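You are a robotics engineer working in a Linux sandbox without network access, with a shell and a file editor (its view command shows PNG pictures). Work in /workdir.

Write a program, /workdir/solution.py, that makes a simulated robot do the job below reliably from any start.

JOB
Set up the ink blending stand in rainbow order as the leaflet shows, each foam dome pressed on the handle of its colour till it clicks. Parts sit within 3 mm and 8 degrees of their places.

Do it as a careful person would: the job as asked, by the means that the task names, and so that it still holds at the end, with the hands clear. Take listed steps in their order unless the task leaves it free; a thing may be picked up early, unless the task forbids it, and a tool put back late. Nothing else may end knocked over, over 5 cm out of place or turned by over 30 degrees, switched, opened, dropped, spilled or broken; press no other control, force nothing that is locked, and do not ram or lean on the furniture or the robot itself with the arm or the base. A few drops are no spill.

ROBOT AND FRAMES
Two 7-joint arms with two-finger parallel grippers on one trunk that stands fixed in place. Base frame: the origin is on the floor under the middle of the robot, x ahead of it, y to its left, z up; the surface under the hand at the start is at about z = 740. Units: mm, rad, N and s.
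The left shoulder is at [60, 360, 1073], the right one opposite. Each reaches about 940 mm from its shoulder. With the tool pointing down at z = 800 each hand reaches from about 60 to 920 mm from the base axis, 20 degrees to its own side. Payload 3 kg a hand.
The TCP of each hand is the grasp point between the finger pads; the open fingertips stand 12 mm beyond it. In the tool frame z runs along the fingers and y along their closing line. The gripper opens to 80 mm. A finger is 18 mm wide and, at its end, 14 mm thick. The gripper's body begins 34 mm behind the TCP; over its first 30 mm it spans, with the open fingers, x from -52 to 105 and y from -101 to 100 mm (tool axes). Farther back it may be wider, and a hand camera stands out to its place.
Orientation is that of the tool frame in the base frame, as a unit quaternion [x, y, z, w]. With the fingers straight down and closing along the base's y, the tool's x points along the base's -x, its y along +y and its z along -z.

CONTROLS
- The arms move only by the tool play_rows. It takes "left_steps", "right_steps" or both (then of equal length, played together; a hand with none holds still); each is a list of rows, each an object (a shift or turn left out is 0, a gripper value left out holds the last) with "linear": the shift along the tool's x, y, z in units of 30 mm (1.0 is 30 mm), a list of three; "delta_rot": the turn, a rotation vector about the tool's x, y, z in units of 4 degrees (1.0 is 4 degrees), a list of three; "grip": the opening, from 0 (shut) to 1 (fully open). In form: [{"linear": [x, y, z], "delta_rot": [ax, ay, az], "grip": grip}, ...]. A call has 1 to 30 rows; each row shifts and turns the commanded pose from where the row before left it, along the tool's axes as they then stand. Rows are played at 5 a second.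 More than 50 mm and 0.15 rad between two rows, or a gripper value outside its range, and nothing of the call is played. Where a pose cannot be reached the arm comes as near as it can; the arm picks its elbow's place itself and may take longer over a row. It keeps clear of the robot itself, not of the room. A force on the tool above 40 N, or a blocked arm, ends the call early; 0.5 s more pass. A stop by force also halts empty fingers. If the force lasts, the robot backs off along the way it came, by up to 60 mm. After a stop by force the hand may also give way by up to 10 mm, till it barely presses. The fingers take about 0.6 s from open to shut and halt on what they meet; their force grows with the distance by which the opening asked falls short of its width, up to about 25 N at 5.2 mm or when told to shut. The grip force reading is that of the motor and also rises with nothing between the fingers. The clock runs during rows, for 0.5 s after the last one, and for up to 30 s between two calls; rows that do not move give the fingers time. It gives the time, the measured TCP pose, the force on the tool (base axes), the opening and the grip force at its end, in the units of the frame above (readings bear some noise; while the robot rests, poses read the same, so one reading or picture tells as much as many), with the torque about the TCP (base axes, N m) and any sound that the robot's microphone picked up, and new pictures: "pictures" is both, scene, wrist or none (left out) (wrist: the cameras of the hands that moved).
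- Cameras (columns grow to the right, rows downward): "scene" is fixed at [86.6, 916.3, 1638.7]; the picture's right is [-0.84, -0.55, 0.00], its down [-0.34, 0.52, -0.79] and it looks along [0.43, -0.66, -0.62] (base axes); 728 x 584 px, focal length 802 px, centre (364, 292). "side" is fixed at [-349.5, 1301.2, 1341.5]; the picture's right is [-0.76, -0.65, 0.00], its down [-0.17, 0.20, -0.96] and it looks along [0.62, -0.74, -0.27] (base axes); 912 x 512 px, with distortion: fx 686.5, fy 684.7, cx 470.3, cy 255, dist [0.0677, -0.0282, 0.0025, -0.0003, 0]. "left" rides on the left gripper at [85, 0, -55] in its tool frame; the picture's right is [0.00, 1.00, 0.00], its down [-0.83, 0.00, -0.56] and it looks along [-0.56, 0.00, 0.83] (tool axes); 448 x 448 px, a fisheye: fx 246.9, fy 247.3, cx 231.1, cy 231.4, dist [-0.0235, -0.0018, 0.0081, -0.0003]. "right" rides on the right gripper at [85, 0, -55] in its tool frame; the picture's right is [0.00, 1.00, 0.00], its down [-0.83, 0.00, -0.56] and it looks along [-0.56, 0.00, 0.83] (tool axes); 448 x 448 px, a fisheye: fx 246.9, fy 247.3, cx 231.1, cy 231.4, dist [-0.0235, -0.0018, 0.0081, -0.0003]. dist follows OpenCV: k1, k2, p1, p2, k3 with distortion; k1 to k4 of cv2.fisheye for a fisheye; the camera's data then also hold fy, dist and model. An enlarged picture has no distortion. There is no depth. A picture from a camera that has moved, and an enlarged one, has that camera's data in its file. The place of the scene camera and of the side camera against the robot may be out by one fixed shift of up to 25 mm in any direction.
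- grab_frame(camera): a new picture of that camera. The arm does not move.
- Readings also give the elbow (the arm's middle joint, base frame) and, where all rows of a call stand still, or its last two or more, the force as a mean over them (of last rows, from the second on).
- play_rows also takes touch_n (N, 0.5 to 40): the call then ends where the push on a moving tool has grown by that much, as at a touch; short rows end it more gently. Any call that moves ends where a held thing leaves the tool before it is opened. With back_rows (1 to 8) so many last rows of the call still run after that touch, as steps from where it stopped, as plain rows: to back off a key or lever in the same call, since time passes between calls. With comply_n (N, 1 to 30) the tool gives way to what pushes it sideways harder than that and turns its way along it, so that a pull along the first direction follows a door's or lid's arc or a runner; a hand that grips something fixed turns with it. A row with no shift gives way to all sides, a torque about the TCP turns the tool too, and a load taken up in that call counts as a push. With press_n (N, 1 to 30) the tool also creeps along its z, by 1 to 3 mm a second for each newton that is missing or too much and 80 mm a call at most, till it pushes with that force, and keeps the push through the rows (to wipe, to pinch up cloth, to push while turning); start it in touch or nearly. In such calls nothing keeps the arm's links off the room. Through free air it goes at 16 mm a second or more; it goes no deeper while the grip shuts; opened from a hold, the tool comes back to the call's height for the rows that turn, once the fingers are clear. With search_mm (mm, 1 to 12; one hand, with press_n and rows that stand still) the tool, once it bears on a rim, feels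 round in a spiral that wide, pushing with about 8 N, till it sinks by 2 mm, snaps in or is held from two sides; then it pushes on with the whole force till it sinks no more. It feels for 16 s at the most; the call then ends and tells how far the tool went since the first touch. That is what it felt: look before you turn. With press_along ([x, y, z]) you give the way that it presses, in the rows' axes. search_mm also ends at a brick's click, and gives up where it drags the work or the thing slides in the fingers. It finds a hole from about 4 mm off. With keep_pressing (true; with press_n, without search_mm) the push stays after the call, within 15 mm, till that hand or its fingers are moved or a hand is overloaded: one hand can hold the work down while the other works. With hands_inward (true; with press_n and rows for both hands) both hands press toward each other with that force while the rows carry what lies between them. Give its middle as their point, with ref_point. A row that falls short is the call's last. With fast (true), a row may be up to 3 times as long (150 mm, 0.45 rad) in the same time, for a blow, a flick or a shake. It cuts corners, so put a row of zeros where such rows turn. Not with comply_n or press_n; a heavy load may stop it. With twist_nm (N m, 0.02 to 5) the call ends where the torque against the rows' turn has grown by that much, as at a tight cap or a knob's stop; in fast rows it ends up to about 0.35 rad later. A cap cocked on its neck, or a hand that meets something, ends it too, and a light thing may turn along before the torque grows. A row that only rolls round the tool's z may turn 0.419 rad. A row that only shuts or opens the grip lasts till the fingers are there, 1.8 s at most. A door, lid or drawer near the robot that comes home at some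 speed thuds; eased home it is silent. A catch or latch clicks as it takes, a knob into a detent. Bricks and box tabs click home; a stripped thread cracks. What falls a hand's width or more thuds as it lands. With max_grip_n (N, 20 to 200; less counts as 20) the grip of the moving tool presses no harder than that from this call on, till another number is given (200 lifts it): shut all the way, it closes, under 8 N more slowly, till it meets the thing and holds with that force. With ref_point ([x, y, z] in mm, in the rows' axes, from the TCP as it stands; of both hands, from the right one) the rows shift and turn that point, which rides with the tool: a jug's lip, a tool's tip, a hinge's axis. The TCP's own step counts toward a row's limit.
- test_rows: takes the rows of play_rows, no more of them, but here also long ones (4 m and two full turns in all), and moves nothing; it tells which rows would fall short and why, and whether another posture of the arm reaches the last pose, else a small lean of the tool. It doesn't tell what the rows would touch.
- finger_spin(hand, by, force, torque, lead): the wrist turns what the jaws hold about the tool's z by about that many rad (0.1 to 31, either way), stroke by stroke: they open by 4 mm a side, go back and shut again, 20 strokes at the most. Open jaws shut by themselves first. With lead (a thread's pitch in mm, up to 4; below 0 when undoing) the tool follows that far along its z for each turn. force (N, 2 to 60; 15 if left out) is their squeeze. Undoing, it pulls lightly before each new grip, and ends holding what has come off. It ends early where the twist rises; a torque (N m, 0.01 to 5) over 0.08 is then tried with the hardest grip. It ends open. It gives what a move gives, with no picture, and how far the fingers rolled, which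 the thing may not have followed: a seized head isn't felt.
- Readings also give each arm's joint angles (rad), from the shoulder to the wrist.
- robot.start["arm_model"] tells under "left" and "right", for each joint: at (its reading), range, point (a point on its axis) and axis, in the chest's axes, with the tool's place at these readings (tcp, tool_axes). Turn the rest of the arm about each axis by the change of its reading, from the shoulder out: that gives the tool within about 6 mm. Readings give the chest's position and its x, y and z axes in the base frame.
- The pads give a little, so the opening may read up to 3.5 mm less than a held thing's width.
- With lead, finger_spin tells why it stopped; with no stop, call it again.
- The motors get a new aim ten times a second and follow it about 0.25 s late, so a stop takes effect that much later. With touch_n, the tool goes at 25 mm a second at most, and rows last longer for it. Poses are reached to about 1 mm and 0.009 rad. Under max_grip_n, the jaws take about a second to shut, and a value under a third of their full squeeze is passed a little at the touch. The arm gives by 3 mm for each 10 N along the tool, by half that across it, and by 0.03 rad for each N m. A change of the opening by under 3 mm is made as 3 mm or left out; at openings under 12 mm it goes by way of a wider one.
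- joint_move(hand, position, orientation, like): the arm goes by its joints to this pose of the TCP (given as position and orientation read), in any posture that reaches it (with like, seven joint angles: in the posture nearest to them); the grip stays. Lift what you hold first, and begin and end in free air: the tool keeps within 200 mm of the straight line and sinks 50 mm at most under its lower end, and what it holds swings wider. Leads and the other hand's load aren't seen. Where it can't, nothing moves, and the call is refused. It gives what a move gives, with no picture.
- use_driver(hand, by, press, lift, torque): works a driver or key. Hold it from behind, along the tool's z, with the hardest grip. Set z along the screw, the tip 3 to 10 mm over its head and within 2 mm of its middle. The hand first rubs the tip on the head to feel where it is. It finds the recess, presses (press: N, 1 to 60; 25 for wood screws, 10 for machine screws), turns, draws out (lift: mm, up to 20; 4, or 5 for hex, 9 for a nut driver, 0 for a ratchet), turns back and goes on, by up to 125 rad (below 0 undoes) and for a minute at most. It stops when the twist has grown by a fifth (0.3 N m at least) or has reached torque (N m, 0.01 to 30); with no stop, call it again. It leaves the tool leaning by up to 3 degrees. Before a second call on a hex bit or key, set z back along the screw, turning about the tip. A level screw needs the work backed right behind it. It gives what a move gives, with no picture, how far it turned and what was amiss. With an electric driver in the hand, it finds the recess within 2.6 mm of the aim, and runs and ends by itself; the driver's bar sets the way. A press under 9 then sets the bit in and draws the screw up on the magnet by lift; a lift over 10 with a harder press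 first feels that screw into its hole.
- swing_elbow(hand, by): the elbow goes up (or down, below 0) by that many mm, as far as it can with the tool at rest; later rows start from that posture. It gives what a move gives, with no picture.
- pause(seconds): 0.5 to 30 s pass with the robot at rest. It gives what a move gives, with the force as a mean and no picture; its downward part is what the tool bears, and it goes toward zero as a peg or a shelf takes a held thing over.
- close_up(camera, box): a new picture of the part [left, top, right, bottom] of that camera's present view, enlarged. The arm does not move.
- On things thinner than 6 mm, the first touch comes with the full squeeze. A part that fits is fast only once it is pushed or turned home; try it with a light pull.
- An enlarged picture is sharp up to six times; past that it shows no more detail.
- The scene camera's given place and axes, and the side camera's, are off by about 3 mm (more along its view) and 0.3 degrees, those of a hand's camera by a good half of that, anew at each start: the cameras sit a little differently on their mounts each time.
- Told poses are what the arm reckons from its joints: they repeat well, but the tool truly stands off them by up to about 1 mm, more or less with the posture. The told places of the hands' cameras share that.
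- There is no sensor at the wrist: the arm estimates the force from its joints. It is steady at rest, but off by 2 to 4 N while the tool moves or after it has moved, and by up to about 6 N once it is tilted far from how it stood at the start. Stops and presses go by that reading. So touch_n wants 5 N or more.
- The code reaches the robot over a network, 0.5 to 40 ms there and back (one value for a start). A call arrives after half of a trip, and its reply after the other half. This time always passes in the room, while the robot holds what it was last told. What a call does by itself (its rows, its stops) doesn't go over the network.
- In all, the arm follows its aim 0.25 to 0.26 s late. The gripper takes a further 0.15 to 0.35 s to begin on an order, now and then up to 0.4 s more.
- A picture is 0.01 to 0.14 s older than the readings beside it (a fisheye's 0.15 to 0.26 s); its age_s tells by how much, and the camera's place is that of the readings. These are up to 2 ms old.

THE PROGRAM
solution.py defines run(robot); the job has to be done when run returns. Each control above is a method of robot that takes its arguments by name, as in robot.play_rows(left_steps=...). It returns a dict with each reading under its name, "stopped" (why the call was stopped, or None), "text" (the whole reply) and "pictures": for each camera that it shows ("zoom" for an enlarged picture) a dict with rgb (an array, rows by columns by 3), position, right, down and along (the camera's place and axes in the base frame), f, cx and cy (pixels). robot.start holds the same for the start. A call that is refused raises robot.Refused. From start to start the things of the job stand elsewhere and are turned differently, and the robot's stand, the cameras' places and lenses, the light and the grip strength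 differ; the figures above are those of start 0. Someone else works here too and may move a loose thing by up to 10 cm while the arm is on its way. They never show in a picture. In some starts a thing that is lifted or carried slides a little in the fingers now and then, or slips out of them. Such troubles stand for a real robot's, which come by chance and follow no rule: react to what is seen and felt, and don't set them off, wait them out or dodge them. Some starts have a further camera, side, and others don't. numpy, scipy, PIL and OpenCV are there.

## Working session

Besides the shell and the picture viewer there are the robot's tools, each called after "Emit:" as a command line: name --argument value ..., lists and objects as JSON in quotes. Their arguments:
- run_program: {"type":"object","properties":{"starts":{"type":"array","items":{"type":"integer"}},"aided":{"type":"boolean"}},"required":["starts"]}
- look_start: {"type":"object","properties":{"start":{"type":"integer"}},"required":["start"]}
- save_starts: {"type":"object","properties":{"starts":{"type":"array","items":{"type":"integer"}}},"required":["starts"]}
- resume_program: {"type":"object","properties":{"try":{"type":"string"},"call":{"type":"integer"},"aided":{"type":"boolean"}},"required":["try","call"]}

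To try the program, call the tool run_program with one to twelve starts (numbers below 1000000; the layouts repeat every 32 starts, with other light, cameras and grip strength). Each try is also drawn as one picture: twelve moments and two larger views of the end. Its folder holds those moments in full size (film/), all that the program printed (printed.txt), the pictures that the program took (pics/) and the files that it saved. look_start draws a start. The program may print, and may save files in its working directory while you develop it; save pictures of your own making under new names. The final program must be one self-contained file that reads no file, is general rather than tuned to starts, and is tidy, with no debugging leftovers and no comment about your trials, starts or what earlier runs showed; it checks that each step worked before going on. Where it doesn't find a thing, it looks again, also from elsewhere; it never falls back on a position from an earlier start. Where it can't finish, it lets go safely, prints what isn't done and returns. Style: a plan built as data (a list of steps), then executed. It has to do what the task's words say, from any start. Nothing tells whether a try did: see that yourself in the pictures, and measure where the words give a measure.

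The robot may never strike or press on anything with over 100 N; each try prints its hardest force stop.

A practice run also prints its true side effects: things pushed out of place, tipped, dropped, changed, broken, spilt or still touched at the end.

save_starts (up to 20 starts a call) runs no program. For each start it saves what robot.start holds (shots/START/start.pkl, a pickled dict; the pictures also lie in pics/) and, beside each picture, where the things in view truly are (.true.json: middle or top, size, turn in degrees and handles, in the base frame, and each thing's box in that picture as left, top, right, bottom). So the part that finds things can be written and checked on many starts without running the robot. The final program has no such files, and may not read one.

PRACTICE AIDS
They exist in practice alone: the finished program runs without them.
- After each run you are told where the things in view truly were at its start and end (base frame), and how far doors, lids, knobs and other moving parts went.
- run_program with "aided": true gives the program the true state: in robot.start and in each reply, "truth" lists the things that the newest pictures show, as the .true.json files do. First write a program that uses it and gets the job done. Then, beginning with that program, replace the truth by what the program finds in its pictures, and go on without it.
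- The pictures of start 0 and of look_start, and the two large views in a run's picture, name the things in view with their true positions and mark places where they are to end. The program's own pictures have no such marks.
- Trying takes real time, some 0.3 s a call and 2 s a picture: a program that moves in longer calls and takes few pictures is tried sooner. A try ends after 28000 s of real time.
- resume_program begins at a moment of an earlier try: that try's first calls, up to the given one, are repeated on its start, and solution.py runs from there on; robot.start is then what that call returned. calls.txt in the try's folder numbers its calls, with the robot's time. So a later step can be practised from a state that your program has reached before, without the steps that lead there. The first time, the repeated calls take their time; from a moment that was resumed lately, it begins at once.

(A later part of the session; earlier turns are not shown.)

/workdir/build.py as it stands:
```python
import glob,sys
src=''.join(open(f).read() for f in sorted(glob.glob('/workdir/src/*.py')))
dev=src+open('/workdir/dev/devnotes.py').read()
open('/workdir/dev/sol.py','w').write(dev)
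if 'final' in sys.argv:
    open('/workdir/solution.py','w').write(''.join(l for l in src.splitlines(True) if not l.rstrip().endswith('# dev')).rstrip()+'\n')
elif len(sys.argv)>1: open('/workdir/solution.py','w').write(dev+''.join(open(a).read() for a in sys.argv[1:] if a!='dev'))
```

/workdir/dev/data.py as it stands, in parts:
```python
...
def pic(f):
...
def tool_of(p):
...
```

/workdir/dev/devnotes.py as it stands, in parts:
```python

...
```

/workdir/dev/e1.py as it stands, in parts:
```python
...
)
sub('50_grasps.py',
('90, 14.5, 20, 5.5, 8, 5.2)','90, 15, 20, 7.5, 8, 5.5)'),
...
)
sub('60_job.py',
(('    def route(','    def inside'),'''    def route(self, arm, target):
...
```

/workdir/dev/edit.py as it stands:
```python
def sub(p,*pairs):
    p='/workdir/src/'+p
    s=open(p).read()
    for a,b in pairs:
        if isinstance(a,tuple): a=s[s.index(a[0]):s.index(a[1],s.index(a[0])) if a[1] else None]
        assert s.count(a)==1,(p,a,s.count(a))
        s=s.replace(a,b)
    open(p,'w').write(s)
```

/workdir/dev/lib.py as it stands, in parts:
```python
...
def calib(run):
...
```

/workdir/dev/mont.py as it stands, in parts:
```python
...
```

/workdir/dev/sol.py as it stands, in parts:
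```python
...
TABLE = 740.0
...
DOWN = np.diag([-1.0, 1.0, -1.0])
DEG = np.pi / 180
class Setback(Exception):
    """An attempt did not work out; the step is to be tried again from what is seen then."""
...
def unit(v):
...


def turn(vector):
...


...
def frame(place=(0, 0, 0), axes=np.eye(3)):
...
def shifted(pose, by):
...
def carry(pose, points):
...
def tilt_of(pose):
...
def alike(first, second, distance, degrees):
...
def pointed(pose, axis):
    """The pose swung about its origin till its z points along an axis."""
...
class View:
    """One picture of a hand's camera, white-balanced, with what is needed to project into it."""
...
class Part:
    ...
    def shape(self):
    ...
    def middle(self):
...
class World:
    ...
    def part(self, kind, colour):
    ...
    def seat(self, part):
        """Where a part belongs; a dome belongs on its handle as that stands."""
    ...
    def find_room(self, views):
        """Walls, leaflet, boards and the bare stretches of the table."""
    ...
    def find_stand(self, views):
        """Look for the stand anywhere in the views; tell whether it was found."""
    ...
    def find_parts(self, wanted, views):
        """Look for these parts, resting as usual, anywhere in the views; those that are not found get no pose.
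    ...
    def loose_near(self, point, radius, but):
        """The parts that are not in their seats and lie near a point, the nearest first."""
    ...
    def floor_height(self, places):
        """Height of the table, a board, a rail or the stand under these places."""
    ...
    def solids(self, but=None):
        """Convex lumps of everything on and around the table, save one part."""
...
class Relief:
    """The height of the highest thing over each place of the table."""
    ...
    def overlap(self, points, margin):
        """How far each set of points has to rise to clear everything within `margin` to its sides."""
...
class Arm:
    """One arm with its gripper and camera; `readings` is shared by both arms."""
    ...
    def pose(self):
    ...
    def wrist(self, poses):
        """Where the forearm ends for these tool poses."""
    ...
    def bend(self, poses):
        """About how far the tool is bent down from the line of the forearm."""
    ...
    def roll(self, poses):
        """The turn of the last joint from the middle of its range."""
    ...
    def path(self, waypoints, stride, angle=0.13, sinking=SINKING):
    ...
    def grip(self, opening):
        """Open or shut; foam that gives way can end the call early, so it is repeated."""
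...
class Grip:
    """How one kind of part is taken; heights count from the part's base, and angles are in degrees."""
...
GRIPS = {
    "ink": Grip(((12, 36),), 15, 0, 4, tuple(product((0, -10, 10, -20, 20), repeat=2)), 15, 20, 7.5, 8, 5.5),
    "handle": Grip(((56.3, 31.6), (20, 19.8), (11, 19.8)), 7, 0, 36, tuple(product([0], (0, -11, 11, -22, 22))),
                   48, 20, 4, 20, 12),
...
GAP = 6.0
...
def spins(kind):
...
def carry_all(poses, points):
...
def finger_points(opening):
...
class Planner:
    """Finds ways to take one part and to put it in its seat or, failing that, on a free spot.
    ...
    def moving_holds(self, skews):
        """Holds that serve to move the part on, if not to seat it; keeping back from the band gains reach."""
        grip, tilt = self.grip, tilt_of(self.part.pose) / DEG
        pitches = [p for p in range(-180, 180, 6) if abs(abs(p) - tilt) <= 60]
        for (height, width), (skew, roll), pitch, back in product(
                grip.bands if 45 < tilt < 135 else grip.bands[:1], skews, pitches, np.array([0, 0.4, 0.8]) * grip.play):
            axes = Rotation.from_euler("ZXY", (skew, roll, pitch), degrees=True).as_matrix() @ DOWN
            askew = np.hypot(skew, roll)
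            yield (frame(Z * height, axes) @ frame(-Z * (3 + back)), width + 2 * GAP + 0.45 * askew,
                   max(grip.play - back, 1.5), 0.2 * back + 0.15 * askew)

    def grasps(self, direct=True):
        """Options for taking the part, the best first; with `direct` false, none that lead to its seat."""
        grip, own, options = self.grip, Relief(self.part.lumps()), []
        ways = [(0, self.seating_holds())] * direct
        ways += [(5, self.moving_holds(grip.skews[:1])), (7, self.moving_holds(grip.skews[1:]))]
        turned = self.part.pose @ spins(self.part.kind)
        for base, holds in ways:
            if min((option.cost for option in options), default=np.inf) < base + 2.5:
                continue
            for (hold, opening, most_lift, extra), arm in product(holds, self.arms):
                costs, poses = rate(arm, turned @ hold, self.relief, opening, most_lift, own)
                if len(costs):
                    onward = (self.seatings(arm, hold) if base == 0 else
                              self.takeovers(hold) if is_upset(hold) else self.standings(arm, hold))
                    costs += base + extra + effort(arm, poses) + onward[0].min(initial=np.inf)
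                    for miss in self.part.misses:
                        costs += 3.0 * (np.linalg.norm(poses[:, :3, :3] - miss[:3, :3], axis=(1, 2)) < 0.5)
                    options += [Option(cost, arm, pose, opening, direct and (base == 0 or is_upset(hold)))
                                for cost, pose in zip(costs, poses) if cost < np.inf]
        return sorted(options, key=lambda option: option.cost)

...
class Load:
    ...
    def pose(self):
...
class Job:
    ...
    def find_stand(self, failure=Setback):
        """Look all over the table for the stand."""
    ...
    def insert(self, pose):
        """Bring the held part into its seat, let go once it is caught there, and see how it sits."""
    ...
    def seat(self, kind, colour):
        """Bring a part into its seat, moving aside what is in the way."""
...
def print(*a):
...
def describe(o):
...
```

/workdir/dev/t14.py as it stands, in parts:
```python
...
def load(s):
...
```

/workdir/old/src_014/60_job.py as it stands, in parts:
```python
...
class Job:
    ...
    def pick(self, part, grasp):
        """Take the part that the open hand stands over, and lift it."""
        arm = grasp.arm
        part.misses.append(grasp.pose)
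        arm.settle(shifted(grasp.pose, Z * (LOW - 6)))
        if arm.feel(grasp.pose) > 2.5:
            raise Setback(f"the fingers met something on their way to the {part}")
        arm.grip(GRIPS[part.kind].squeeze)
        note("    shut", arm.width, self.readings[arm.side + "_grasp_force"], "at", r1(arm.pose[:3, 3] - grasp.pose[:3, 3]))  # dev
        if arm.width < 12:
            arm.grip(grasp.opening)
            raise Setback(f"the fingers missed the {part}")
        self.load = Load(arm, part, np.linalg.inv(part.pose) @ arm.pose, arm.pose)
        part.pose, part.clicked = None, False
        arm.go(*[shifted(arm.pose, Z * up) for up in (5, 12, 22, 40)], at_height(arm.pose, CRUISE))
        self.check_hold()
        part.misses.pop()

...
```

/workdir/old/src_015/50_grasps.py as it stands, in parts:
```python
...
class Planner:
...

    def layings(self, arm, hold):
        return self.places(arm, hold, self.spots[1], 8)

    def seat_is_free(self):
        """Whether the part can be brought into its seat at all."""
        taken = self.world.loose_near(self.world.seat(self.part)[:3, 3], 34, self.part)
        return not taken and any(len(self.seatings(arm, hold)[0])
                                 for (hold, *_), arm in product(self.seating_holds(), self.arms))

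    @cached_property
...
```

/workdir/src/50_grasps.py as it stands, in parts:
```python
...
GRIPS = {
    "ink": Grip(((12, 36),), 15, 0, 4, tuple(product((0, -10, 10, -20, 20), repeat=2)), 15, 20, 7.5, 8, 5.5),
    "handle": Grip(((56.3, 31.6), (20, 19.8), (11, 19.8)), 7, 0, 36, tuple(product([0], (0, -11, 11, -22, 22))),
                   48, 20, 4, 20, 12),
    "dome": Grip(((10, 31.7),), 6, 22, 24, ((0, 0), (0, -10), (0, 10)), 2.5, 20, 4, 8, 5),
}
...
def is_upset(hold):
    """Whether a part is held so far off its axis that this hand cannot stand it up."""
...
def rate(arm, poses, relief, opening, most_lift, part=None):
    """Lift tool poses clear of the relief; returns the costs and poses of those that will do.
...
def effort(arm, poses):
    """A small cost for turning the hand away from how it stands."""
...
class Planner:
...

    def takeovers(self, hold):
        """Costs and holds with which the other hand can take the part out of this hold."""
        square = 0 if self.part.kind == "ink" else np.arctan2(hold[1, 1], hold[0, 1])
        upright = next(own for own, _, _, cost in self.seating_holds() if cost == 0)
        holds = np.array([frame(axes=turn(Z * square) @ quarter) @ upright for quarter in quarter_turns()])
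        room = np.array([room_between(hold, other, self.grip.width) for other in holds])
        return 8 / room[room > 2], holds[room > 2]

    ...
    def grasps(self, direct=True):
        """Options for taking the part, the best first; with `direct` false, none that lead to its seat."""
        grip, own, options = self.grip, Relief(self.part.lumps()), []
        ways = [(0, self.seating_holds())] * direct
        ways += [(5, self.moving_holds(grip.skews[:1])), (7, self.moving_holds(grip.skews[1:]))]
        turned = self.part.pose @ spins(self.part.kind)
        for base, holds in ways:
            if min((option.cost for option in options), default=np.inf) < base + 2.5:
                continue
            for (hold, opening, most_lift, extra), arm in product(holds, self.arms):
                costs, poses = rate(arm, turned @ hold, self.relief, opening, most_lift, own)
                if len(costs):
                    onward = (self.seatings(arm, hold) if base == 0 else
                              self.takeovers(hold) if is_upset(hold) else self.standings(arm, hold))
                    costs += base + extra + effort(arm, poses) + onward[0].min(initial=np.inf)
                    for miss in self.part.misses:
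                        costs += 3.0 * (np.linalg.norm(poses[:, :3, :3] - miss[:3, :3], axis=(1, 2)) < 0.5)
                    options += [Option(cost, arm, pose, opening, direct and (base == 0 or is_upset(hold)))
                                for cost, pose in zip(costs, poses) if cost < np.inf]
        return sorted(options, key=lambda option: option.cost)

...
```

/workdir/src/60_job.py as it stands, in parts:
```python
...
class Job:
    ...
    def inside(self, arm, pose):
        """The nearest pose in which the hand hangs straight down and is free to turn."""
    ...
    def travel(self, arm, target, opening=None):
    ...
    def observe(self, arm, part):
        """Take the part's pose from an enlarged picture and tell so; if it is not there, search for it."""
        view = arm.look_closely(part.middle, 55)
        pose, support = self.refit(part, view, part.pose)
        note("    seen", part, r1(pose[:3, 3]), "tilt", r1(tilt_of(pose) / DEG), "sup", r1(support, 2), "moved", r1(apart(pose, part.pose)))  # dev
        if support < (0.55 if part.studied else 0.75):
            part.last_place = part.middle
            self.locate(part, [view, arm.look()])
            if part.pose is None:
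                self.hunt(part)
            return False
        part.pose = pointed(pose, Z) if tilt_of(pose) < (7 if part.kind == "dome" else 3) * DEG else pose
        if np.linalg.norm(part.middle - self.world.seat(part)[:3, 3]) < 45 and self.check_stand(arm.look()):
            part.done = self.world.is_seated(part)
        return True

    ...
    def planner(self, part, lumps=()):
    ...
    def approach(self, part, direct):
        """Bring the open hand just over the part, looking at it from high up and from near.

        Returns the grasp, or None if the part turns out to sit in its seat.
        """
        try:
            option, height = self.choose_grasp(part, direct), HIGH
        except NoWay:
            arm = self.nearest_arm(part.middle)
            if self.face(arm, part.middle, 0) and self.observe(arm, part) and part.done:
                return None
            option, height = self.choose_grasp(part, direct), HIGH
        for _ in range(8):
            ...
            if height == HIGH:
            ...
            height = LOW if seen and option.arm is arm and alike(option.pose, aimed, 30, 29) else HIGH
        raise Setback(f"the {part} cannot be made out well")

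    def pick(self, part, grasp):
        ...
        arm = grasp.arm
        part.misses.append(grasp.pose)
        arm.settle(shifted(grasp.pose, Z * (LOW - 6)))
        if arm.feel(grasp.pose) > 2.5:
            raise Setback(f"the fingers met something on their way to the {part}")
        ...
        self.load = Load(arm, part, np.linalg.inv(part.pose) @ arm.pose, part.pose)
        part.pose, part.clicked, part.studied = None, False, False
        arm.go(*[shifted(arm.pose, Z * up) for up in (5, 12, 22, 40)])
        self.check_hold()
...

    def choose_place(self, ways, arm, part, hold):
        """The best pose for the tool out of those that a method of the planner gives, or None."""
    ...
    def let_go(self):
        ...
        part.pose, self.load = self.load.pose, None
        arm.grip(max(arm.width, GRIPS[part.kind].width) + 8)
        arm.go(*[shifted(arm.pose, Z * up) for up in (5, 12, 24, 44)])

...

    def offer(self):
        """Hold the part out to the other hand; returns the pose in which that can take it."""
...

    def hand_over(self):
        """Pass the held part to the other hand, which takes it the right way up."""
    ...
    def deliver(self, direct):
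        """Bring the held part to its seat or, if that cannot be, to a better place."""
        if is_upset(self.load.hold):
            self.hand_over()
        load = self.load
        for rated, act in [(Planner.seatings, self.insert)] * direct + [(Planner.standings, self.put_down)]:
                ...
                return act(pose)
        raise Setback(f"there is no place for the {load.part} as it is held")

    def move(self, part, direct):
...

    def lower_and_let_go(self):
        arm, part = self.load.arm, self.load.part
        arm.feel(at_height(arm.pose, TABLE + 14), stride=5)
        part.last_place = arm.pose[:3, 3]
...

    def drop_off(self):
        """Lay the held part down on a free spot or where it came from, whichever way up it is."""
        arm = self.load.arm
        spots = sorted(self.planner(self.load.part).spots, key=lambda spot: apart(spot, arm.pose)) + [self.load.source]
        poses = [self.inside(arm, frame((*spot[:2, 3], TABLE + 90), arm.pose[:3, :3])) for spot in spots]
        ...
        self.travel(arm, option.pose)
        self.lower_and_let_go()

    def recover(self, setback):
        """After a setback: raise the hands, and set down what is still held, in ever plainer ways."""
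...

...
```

View /workdir/pics/z.png

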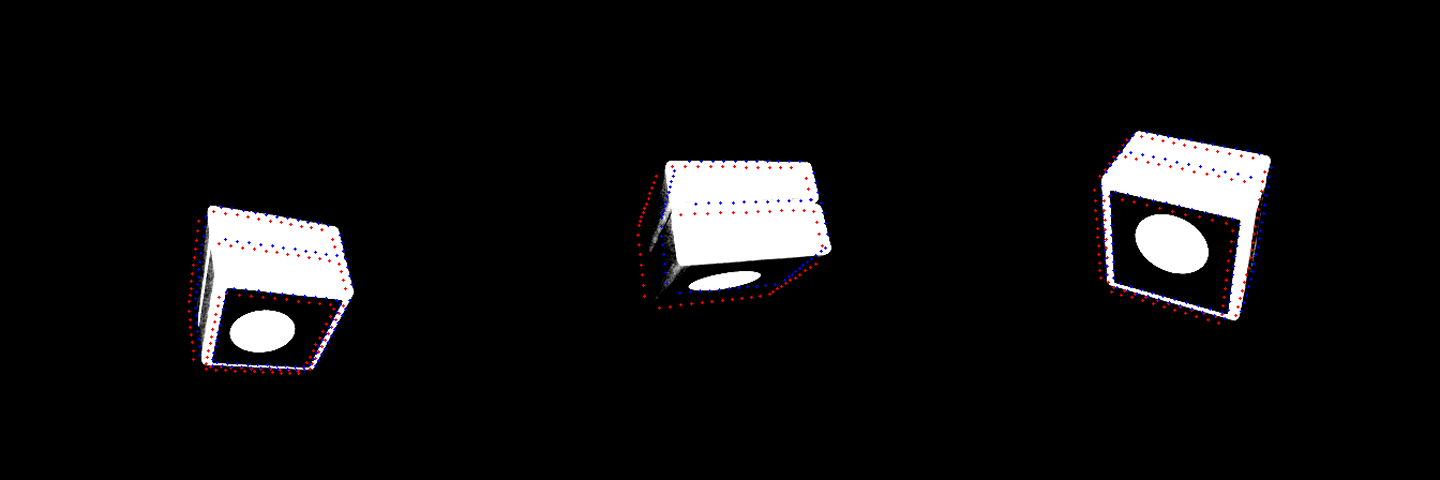

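```bash
cd /workdir && cat dev/data.py | head -40; grep -l "world%" dev/*.py; cat dev/t9.py | head -30
```

```text
import json,glob,re,cv2,numpy as np,os
def pic(f):
    p=json.load(open(f[:-4]+'.json')); p['rgb']=cv2.imread(f)[...,::-1].copy(); p['file']=f
    return p
def survey_runs():
    return sorted(glob.glob('/workdir/runs/009_*')+glob.glob('/workdir/runs/010_*'),key=lambda d:int(d.split('start')[1]))
def start_of(d): return int(d.split('start')[-1])
def survey(d):
    out=[]
    for f in sorted(glob.glob(d+'/pics/*.png')):
        b=os.path.basename(f)
        if b[:3]!='000' and ('left' in b or 'right' in b): out.append((b[4:-4],pic(f)))
    return out
COL='red orange yellow green blue purple'.split()
def truth(s):
    s=s%32
    T={}
    best=None
    for f in glob.glob('/workdir/shots/%d/pics/*.true.json'%s):
        t=json.load(open(f))['things']
        if best is None or len(t)>len(best): best=t
    n={}
    for t in best:
        k=t['name'].split()[-1]
        i=n.get(k,0); n[k]=i+1
        T[(k,COL[i]) if k!='stand' else 'stand']=t
    return T

MOUNT_R=np.array([[0,1,0],[-.8272,0,-.5619],[-.5619,0,.8272]])
def tool_of(p):
    A=np.array([p['right'],p['down'],p['along']])
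    R=A.T@MOUNT_R
    U,_,Vt=np.linalg.svd(R);R=U@Vt
    T=np.eye(4);T[:3,:3]=R;T[:3,3]=np.array(p['position'])-R@[85,0,-55]
    return T
def rp(run,name):
    return pic(glob.glob('/workdir/runs/%s*/pics/%s*.png'%(run,name))[0])
def overlay(S,view,items,scale=2,box=None,gamma=.8,clear=None):
    im=(np.clip(view.picture['rgb'][...,::-1]/255.,0,1)**gamma*255).astype(np.uint8)
    cl=view.open if clear is None else clear
dev/t11.py
dev/t12.py
dev/t13.py
dev/t14.py
dev/t15.py
dev/t9.py
import sys,time,pickle; sys.path.insert(0,'/workdir/dev')
from data import *; import sol as S
from mont import mont
def views_of(d):
    V=survey(d);out=[]
    for h in ('left','right'):
        P=[p for k,p in V if k==h]
        white=S.table_white(P)
        off=S.camera_offset([S.View(p,tool_of(p),80,np.zeros(3),white) for p in P])
        out+=[S.View(p,tool_of(p),80,off,white) for p in P]
        print(' ',h,white,off.round(2),end='')
    print()
    return out
if __name__=='__main__':
  for d in survey_runs():
    s=start_of(d)
    if sys.argv[1:] and str(s) not in sys.argv[1:]: continue
    t0=time.time();print('start',s)
    views=views_of(d);W=S.World();W.find_room(views);t1=time.time()
    ok=W.find_stand(views);t2=time.time();W.find_parts(W.parts,views);T=truth(s)
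    yaw=lambda p:np.degrees(np.arctan2(p[1,0],p[0,0]))
    print('  leaflet',W.leaflet[:2,3],round(yaw(W.leaflet)),'walls',W.back_wall,W.right_wall,'boards',[(sh,P[:2,3].round(1).tolist(),round(yaw(P),1).item()) for sh,P in W.boards],'stand err',(W.stand[:2,3]-T['stand']['centre'][:2]).round(1),round((yaw(W.stand)-T['stand']['yaw']+180)%360-180,1),'t',np.round([t1-t0,t2-t1,time.time()-t2],1))
    E=[]
    for p in W.parts:
        if p.pose is None: print('  MISSING',p);continue
        t=T.get((p.kind,p.colour))
        if t:
            e=p.middle-t['centre'];dt=np.degrees(S.tilt_of(p.pose))-t['tilt'];dy=(yaw(p.pose)-t['yaw']+45)%90-45 if p.kind=='ink' else 0
            E.append(e)
            if np.linalg.norm(e)>2.5 or abs(dt)>7 or abs(dy)>4 or p.support<.7: print('  ',p,'err',e.round(1),'tilt',t['tilt'],round(dt),'yaw',round(dy),round(p.support,2))
```

```bash
cd /workdir && cat >> dev/lib.py <<'EOF'
def world_of(run):
    import pickle
    f='/workdir/dev/W_%s.pkl'%run
    if os.path.exists(f): return pickle.load(open(f,'rb'))
    d='/workdir/runs/'+run; views=[]
    for side in ('left','right'):
        o,w=calib(run)[side]
        for g in sorted(glob.glob(d+'/pics/00[1-9]_%s.png'%side))[:6]:
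            p=pic(g)
            for k in ('position','right','down','along'): p[k]=np.array(p[k])
            views.append(S.View(p,tool_of(p),80,o,w))
    W=S.World();W.find_room(views);W.find_stand(views);W.find_parts(W.parts,views)
    pickle.dump(W,open(f,'wb')); return W
ARMS=[S.Arm(None,s,{s+'_position':[400,y,1030],s+'_orientation':[0,1,0,0]}) for s,y in (('left',480),('right',-480))]
def why(arm,poses,relief,opening):
    P=np.array(poses)
    fingers=S.finger_points(opening); wrist=arm.wrist(P)
    fore=np.concatenate([(wrist+S.unit(arm.shoulder-wrist)*a)[:,None]+S.FOREARM for a in (0,80,160)],1)
    return np.column_stack([np.linalg.norm(wrist-arm.shoulder,axis=1),np.degrees(np.arccos(-P[:,2,2])),np.degrees(arm.roll(P)),np.degrees(arm.bend(P)),
        relief.overlap(S.carry_all(P,fingers),1.5),relief.overlap(S.carry_all(P,S.HAND),1.5),relief.overlap(S.carry_all(P,S.HAND),4.5),relief.overlap(fore,1.5)]).round()
EOF
cat > dev/y3.py <<'EOF'
from lib import *
W=world_of('025_start77')
print('leaflet',W.leaflet[:3,3],np.degrees(np.arctan2(W.leaflet[1,0],W.leaflet[0,0])),'walls',W.back_wall,W.right_wall)
for c in ('red','orange'):
    p=W.part('ink',c); p.pose=W.seat(p); p.done=True
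p=W.part('ink','yellow'); print(p.pose[:3,3])
pl=S.Planner(W,ARMS,p)
for o in pl.grasps()[:4]: print(S.describe(o))
print('stretch tilt roll bend fingers hand hand4.5 forearm')
for hold,op,lift,extra in pl.moving_holds([(0,0)]):
    pitch=round(np.degrees(np.arctan2(hold[0,2],-hold[2,2])))
    if lift<10 and lift>5 and pitch in(-42,-30,-24,-18,18,24,30,42):
        P=p.pose@S.spins('ink')@hold
        for r in why(ARMS[1],P,pl.relief,op):
            if r[0]<722: print(pitch,r)
EOF
cd dev && python3 y3.py
```

```text
leaflet [ 820. -224.  740.] -1.0 walls 1028.0 -828.0
[ 889.8  -535.87  737.81]
right c15.4 [883.0, -538.0, 765.0] tilt 21 roll 30 bend 39 o54
right c15.5 [883.0, -539.0, 766.0] tilt 25 roll 31 bend 37 o54
right c15.7 [882.0, -538.0, 766.0] tilt 26 roll 21 bend 32 o58
right c15.8 [884.0, -536.0, 765.0] tilt 17 roll 30 bend 42 o54
stretch tilt roll bend fingers hand hand4.5 forearm
42 [673.  47. -52.  -9.   1.  98. 103.   2.]
30 [680.  35. -51.   8.  -0. 111. 116. -41.]
24 [688.  29. -51.  18.  -1. 111. 121. -69.]
18 [699.  23. -51.  29.  -2. 115. 126. -87.]
-18 [699.  23. 129.  29.  -2. 115. 126. -87.]
-24 [688.  29. 129.  18.  -1. 111. 121. -69.]
-30 [680.  35. 129.   8.  -0. 111. 116. -41.]
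-42 [673.  47. 128.  -9.   1.  98. 103.   2.]
```

```bash
cd /workdir && cp dev/sol.py dev/sol_old.py && python3 - <<'EOF'
import sys; sys.path.insert(0,'dev')
from edit import sub
sub('50_grasps.py',
('''    "ink": Grip(((12, 36),), 15, 0, 4, tuple(product((0, -10, 10, -20, 20), repeat=2)), 15, 20, 7.5, 8, 5.5),
''','''    "ink": Grip(((12, 36),), 15, 0, 4, tuple(product((0, -10, 10, -20, 20, -32, 32, 45), (0, -8, 8, -15, 15))),
                15, 20, 7.5, 8, 5.5),
'''),
(('''        for (height, width), (skew, roll), pitch, back in product(''','''    def grasps('''),
'''        for (height, width), (skew, roll), pitch, share in product(
                grip.bands if 45 < tilt < 135 else grip.bands[:1], skews, pitches, (0, 0.4, 0.8)):
            axes = Rotation.from_euler("ZXY", (skew, roll, pitch), degrees=True).as_matrix() @ DOWN
            askew, play = np.hypot(skew, roll), grip.play - width / 2 * abs(axes[2, 1] * axes[2, 2])
            yield (frame(Z * height, axes) @ frame(-Z * (3 + share * play)), width + 2 * GAP + 0.45 * min(askew, 35),
                   max((1 - share) * play, 1.5), 0.2 * share * play + 0.1 * abs(skew) + 0.2 * abs(roll))

    def endwise_holds(self):
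        """Holds on the two ends of a lying handle, with which the tool can lean out far across it."""
        if self.part.kind == "handle" and 45 * DEG < tilt_of(self.part.pose) < 135 * DEG:
            for side, skew, roll in product((-90, 90), (0, -9, 9), (0, -7, 7)):
                axes = Rotation.from_euler("XZX", (side, skew, roll), degrees=True).as_matrix()
                axes = Rotation.from_euler("YZ", (90, 0), degrees=True).as_matrix() @ turn(Z * (90 + side) * DEG) @ axes
                yield frame(self.part.shape.middle, axes) @ frame(-Z * 3), 80, 6, 0.2 * abs(skew)

'''))
EOF
python3 - <<'EOF'
import numpy as np
from scipy.spatial.transform import Rotation as R
for side in (-90,90):
    a=R.from_euler("XZX",(side,9,7),degrees=True).as_matrix()
    print(a.round(2))
EOF
```

```text
[[ 0.99 -0.16  0.02]
 [ 0.    0.12  0.99]
 [-0.16 -0.98  0.12]]
[[ 0.99 -0.16  0.02]
 [ 0.   -0.12 -0.99]
 [ 0.16  0.98 -0.12]]
```

```bash
cd /workdir && python3 - <<'EOF'
import sys; sys.path.insert(0,'dev')
from edit import sub
sub('50_grasps.py',
(('''            for side, skew, roll in product((-90, 90)''','''    def grasps('''),
'''            for angles in product((-90, 90), (0, -9, 9), (0, -7, 7)):
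                axes = Rotation.from_euler("XZX", angles, degrees=True).as_matrix()
                yield frame(self.part.shape.middle, axes) @ frame(-Z * 3), 80, 6, 0.2 * abs(angles[1])

'''),
('''        ways += [(5, self.moving_holds(grip.skews[:1])), (7, self.moving_holds(grip.skews[1:]))]
''','''        ways += [(5, self.moving_holds(grip.skews[:1])), (7, self.moving_holds(grip.skews[1:])),
                 (9, self.endwise_holds())]
'''),
('''                    costs += base + extra + effort(arm, poses) + onward[0].min(initial=np.inf)
''','''                    costs += base + extra + effort(arm, poses) + onward[0].min(initial=10 if base else np.inf)
'''),
('''    def takeovers(self, hold):
''','''    def layings(self, arm, hold):
        """Costs and poses of a tool that hangs straight down and lays the part, any way up, on a free spot."""
        height = max(carry(np.linalg.inv(hold), self.part.shape.skin)[:, 2].max(), 14)
        poses = [frame(spot[:3, 3] + Z * height, turn(Z * yaw * DEG) @ DOWN)
                 for spot, yaw in product(self.spots, range(0, 360, 30))]
        return rate(arm, np.reshape(poses, (-1, 4, 4)), self.relief, min(arm.width + 8, 80), 5)

    def takeovers(self, hold):
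'''))
sub('60_job.py',
('''        if support < (0.55 if part.studied else 0.75):
''','''        if part.studied and 0.35 < support < 0.75 and not alike(pose, part.pose, 6, 10):
            return True     # a poor view does not overrule the pictures from several sides
        if support < (0.55 if part.studied else 0.75):
'''),
('''        raise Setback(f"the {part} cannot be made out well")
''','''        part.misses.append(option.pose)
        raise Setback(f"the {part} cannot be made out well")
'''),
('''        part.misses.append(grasp.pose)
''','''        part.misses.append(grasp.pose)
        part.studied = False
'''),
('''        part.pose, part.clicked, part.studied = None, False, False
''','''        part.pose, part.clicked = None, False
'''),
('''        arm.grip(max(arm.width, GRIPS[part.kind].width) + 8)
''','''        arm.grip(min(max(arm.width, GRIPS[part.kind].width) + 8, 80))
'''),
('''        if is_upset(self.load.hold):
            self.hand_over()
''','''        if is_upset(self.load.hold) and len(self.planner(self.load.part).takeovers(self.load.hold)[0]):
            self.hand_over()
'''),
('''        raise Setback(f"there is no place for the {load.part} as it is held")
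''','''        return self.drop_off()
'''),
(('''        arm = self.load.arm
        spots = sorted(self.planner''','''        self.lower_and_let_go()

    def recover'''),
'''        load, arm = self.load, self.load.arm
        pose = self.choose_place(Planner.layings, arm, load.part, load.hold)
        if pose is None:
            pose = self.inside(arm, frame((*load.source[:2, 3], TABLE + 60), arm.pose[:3, :3]))
        self.travel(arm, shifted(pose, Z * 30))
'''))
s=open('src/60_job.py').read()
# keep the ways of setting down together
a=s.index('    def lower_and_let_go'); b=s.index('    def recover')
blk=s[a:b]; s=s[:a]+s[b:]
blk=blk.replace('''    def lower_and_let_go(self):
''','''    def lower_and_let_go(self):
        """Go down till the held part touches, and leave it there to be looked for again."""
''').replace('drop_off','lay_down')
s=s.replace('drop_off','lay_down').replace('    def offer(self):',blk+'    def offer(self):')
open('src/60_job.py','w').write(s)
EOF
python3 build.py; cat > dev/y4.py <<'EOF'
from lib import *
import time
for r,c in ((('025_start77','ink','yellow'),None),(('025_start80','handle','orange'),((885,163.3,749.8),(0.42,0.9,0.125)))):
    W=world_of(r[0]); p=W.part(*r[1:])
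    for q in W.parts:
        if q.kind=='ink' and q is not p: q.pose=W.seat(q); q.done=True
    if c: p.pose=S.pointed(S.frame(c[0]),S.unit(np.array(c[1])))
    t=time.time(); g=S.Planner(W,ARMS,p).grasps(); print(r,len(g),time.time()-t)
    for o in g[:4]:
        h=np.linalg.inv(p.pose)@o.pose; print('  ',S.describe(o),'y in part',h[:3,1])
    if c is None:
        p.pose[:3,3]=(911.2,-543.5,739)
        for o in S.Planner(W,ARMS,p).grasps()[:3]: print('  moved',S.describe(o),(np.linalg.inv(p.pose)@o.pose)[:3,1])
EOF
cd dev && python3 y4.py
```

```text
('025_start77', 'ink', 'yellow') 112 5.580637693405151
   right c15.2 [885.0, -538.0, 758.0] tilt 29 roll -4 bend 29 o63 y in part [0.71 0.71 0.  ]
   right c15.5 [884.0, -539.0, 760.0] tilt 35 roll 8 bend 31 o62 y in part [0.53 0.85 0.  ]
   right c15.6 [882.0, -541.0, 762.0] tilt 35 roll 8 bend 30 o62 y in part [0.53 0.85 0.  ]
   right c15.9 [884.0, -538.0, 761.0] tilt 35 roll -4 bend 20 o63 y in part [0.71 0.71 0.  ]
  moved right c15.4 [901.0, -546.0, 763.0] tilt 35 roll -17 bend 19 o62 [0.85 0.53 0.  ]
  moved right c15.5 [902.0, -545.0, 763.0] tilt 36 roll -42 bend 14 o53 [0.98 0.17 0.14]
  moved right c15.5 [905.0, -545.0, 761.0] tilt 35 roll -18 bend 20 o62 [0.85 0.53 0.  ]
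('025_start80', 'handle', 'orange') 10 2.9129507541656494
   left c21.9 [898.0, 195.0, 758.0] tilt 34 roll 26 bend 14 o80 direct y in part [0.11 0.06 0.99]
   left c23.1 [898.0, 195.0, 757.0] tilt 24 roll 28 bend 31 o80 direct y in part [0.09 0.08 0.99]
   left c23.8 [898.0, 195.0, 762.0] tilt 33 roll 17 bend 16 o80 direct y in part [ 0.18 -0.07  0.98]
   left c23.8 [898.0, 195.0, 758.0] tilt 34 roll -153 bend 14 o80 direct y in part [-0.11 -0.06 -0.99]
```

```bash
cd /workdir && cat > dev/y5.py <<'EOF'
from lib import *
import pickle,copy,sys,time
import sol_old as O
rng=np.random.default_rng(int(sys.argv[1]))
def conv(W,M):
    N=M.World(); N.__dict__.update({k:v for k,v in W.__dict__.items() if k!='parts'})
    for a,b in zip(N.parts,W.parts): a.pose,a.done=b.pose,b.done
    return N
OA=[O.Arm(None,a.side,a.readings) for a in ARMS]
n=0;bad={'old':0,'new':0};t0=time.time()
while time.time()-t0<float(sys.argv[2]):
    s=rng.integers(16); W=pickle.load(open('/workdir/dev/world%d.pkl'%s,'rb'))
    if any(p.pose is None for p in W.parts): continue
    k=rng.integers(18); p=W.parts[k]
    for q in W.parts[:k]: q.pose=W.seat(q); q.done=True
    t=0 if rng.random()<.6 else rng.random()
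    base=p.middle*(1-t)+W.seat(p)[:3,3]*t
    rel=S.Relief(W.solids(but=p))
    for _ in range(30):
        yaw=rng.uniform(0,2*np.pi)
        tilt={'ink':[0,0,0,90,180][rng.integers(5)],'handle':83,'dome':[0,0,180][rng.integers(3)]}[p.kind]
        R=S.turn(S.Z*yaw)@S.turn(S.Y*tilt*S.DEG)
        c=base+(R[:,2]*35 if p.kind=='handle' else 0)+rng.normal(0,12 if t==0 else 25,3)
        P=S.frame(c-R@p.shape.middle,R); pts=S.carry(P,p.shape.skin)
        fl=W.floor_height(pts).max()
        P=S.shifted(P,S.Z*(fl-pts[:,2].min())); pts=S.carry(P,p.shape.skin)
        if rel.overlap(pts[None],0.1)[0]<1.5: break
    else: continue
    p.pose=P; n+=1
    g=S.Planner(W,ARMS,p).grasps()
    if not g or g[0].cost>12:
        N=conv(W,O); o=O.Planner(N,OA,N.parts[k]).grasps()
        bad['old']+=not o; bad['new']+=not g
        if not g or not o:
            movable=[str(q) for q in W.loose_near(p.middle,150,p)]
            r=min(np.linalg.norm((p.middle-a.shoulder)[:2]) for a in ARMS)
            print(s,p,'tilt',tilt,'t %.1f'%t,p.middle.round(),'r',round(r),'axis',R[:2,2].round(1),'leaflet',S.carry(np.linalg.inv(W.leaflet),p.middle)[:2].round(),'stand',S.carry(np.linalg.inv(W.stand),p.middle)[:2].round(),'old',bool(o),'new',bool(g),'near',len(movable),flush=True)
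print(n,bad)
EOF
cd dev && (OMP_NUM_THREADS=1 python3 y5.py 1 520 > y5a.txt & OMP_NUM_THREADS=1 python3 y5.py 2 520 > y5b.txt; wait); cat y5a.txt y5b.txt
```

```text
10 green handle tilt 83 t 0.0 [767. -98. 754.] r 754 axis [ 0. -1.] leaflet [-57.  94.] stand [-89. 142.] old False new True near 1
4 orange handle tilt 83 t 0.0 [873.  30. 754.] r 877 axis [0.2 1. ] leaflet [ 53. 270.] stand [143. 352.] old False new False near 0
0 yellow handle tilt 83 t 0.2 [633. 173. 763.] r 603 axis [ 0.1 -1. ] leaflet [-192.  257.] stand [ -60. -270.] old False new True near 2
11 purple handle tilt 83 t 0.0 [942. 137. 754.] r 910 axis [0.8 0.6] leaflet [122. 337.] stand [-324.  319.] old False new False near 1
1 purple handle tilt 83 t 0.0 [964. 141. 754.] r 930 axis [0.9 0.4] leaflet [131. 328.] stand [-336. -384.] old False new False near 0
8 purple handle tilt 83 t 0.0 [943. 211. 754.] r 895 axis [-0.9 -0.4] leaflet [ 84. 313.] stand [-309. -368.] old False new False near 1
8 purple handle tilt 83 t 0.0 [930. 205. 754.] r 883 axis [-0.9 -0.4] leaflet [ 71. 308.] stand [-296. -363.] old False new False near 1
4 orange handle tilt 83 t 0.0 [907.  20. 754.] r 912 axis [1.  0.2] leaflet [ 87. 260.] stand [178. 358.] old False new False near 0
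11 red dome tilt 0 t 0.9 [ 634. -135.  780.] r 617 axis [0. 0.] leaflet [-186.   65.] stand [-53.  10.] old False new False near 2
11 orange dome tilt 180 t 0.7 [686. -87. 780.] r 682 axis [ 0. -0.] leaflet [-134.  113.] stand [-100.   61.] old False new False near 0
5 red handle tilt 83 t 0.7 [574.  -4. 754.] r 626 axis [ 0.8 -0.5] leaflet [-252.   63.] stand [-58.  95.] old False new True near 1
11 purple handle tilt 83 t 0.0 [925. 143. 754.] r 892 axis [0.4 0.9] leaflet [105. 343.] stand [-330.  302.] old False new True near 1
10 green handle tilt 83 t 0.0 [791. -26. 754.] r 804 axis [0.4 0.9] leaflet [-33. 166.] stand [-161.  167.] old False new False near 1
1 blue ink tilt 90 t 0.0 [ 878. -722.  758.] r 895 axis [0.3 1. ] leaflet [  91. -538.] stand [-308.  483.] old False new False near 0
255 {'old': 14, 'new': 10}
10 orange handle tilt 83 t 0.0 [892. 121. 754.] r 866 axis [0.3 0.9] leaflet [ 68. 313.] stand [-308.  268.] old False new True near 0
5 yellow handle tilt 83 t 0.2 [640. 268. 763.] r 587 axis [ 0. -1.] leaflet [-196.  337.] stand [-125.  366.] old False new True near 2
8 purple handle tilt 83 t 0.0 [995. 211. 754.] r 947 axis [ 0.9 -0.3] leaflet [136. 312.] stand [-361. -368.] old False new False near 1
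11 purple handle tilt 83 t 0.1 [921.  73. 754.] r 908 axis [ 1.  -0.1] leaflet [101. 273.] stand [-260.  298.] old True new False near 1
11 purple handle tilt 83 t 0.0 [932. 106. 754.] r 908 axis [ 0.4 -0.9] leaflet [112. 306.] stand [-293.  308.] old False new False near 1
11 purple handle tilt 83 t 0.4 [781. -92. 754.] r 769 axis [ 0. -1.] leaflet [-39. 108.] stand [-96. 156.] old False new True near 1
8 purple handle tilt 83 t 0.0 [945. 198. 754.] r 900 axis [-0.2 -1. ] leaflet [ 86. 300.] stand [-311. -355.] old False new False near 1
237 {'old': 6, 'new': 4}
```

```bash
cd /workdir && python3 build.py dev; cp -r src old/src_026; awk 'length>120 && $0 !~ /# dev$/ {print FILENAME": "FNR": "length}' src/*.py
```

```text
(no output)
```

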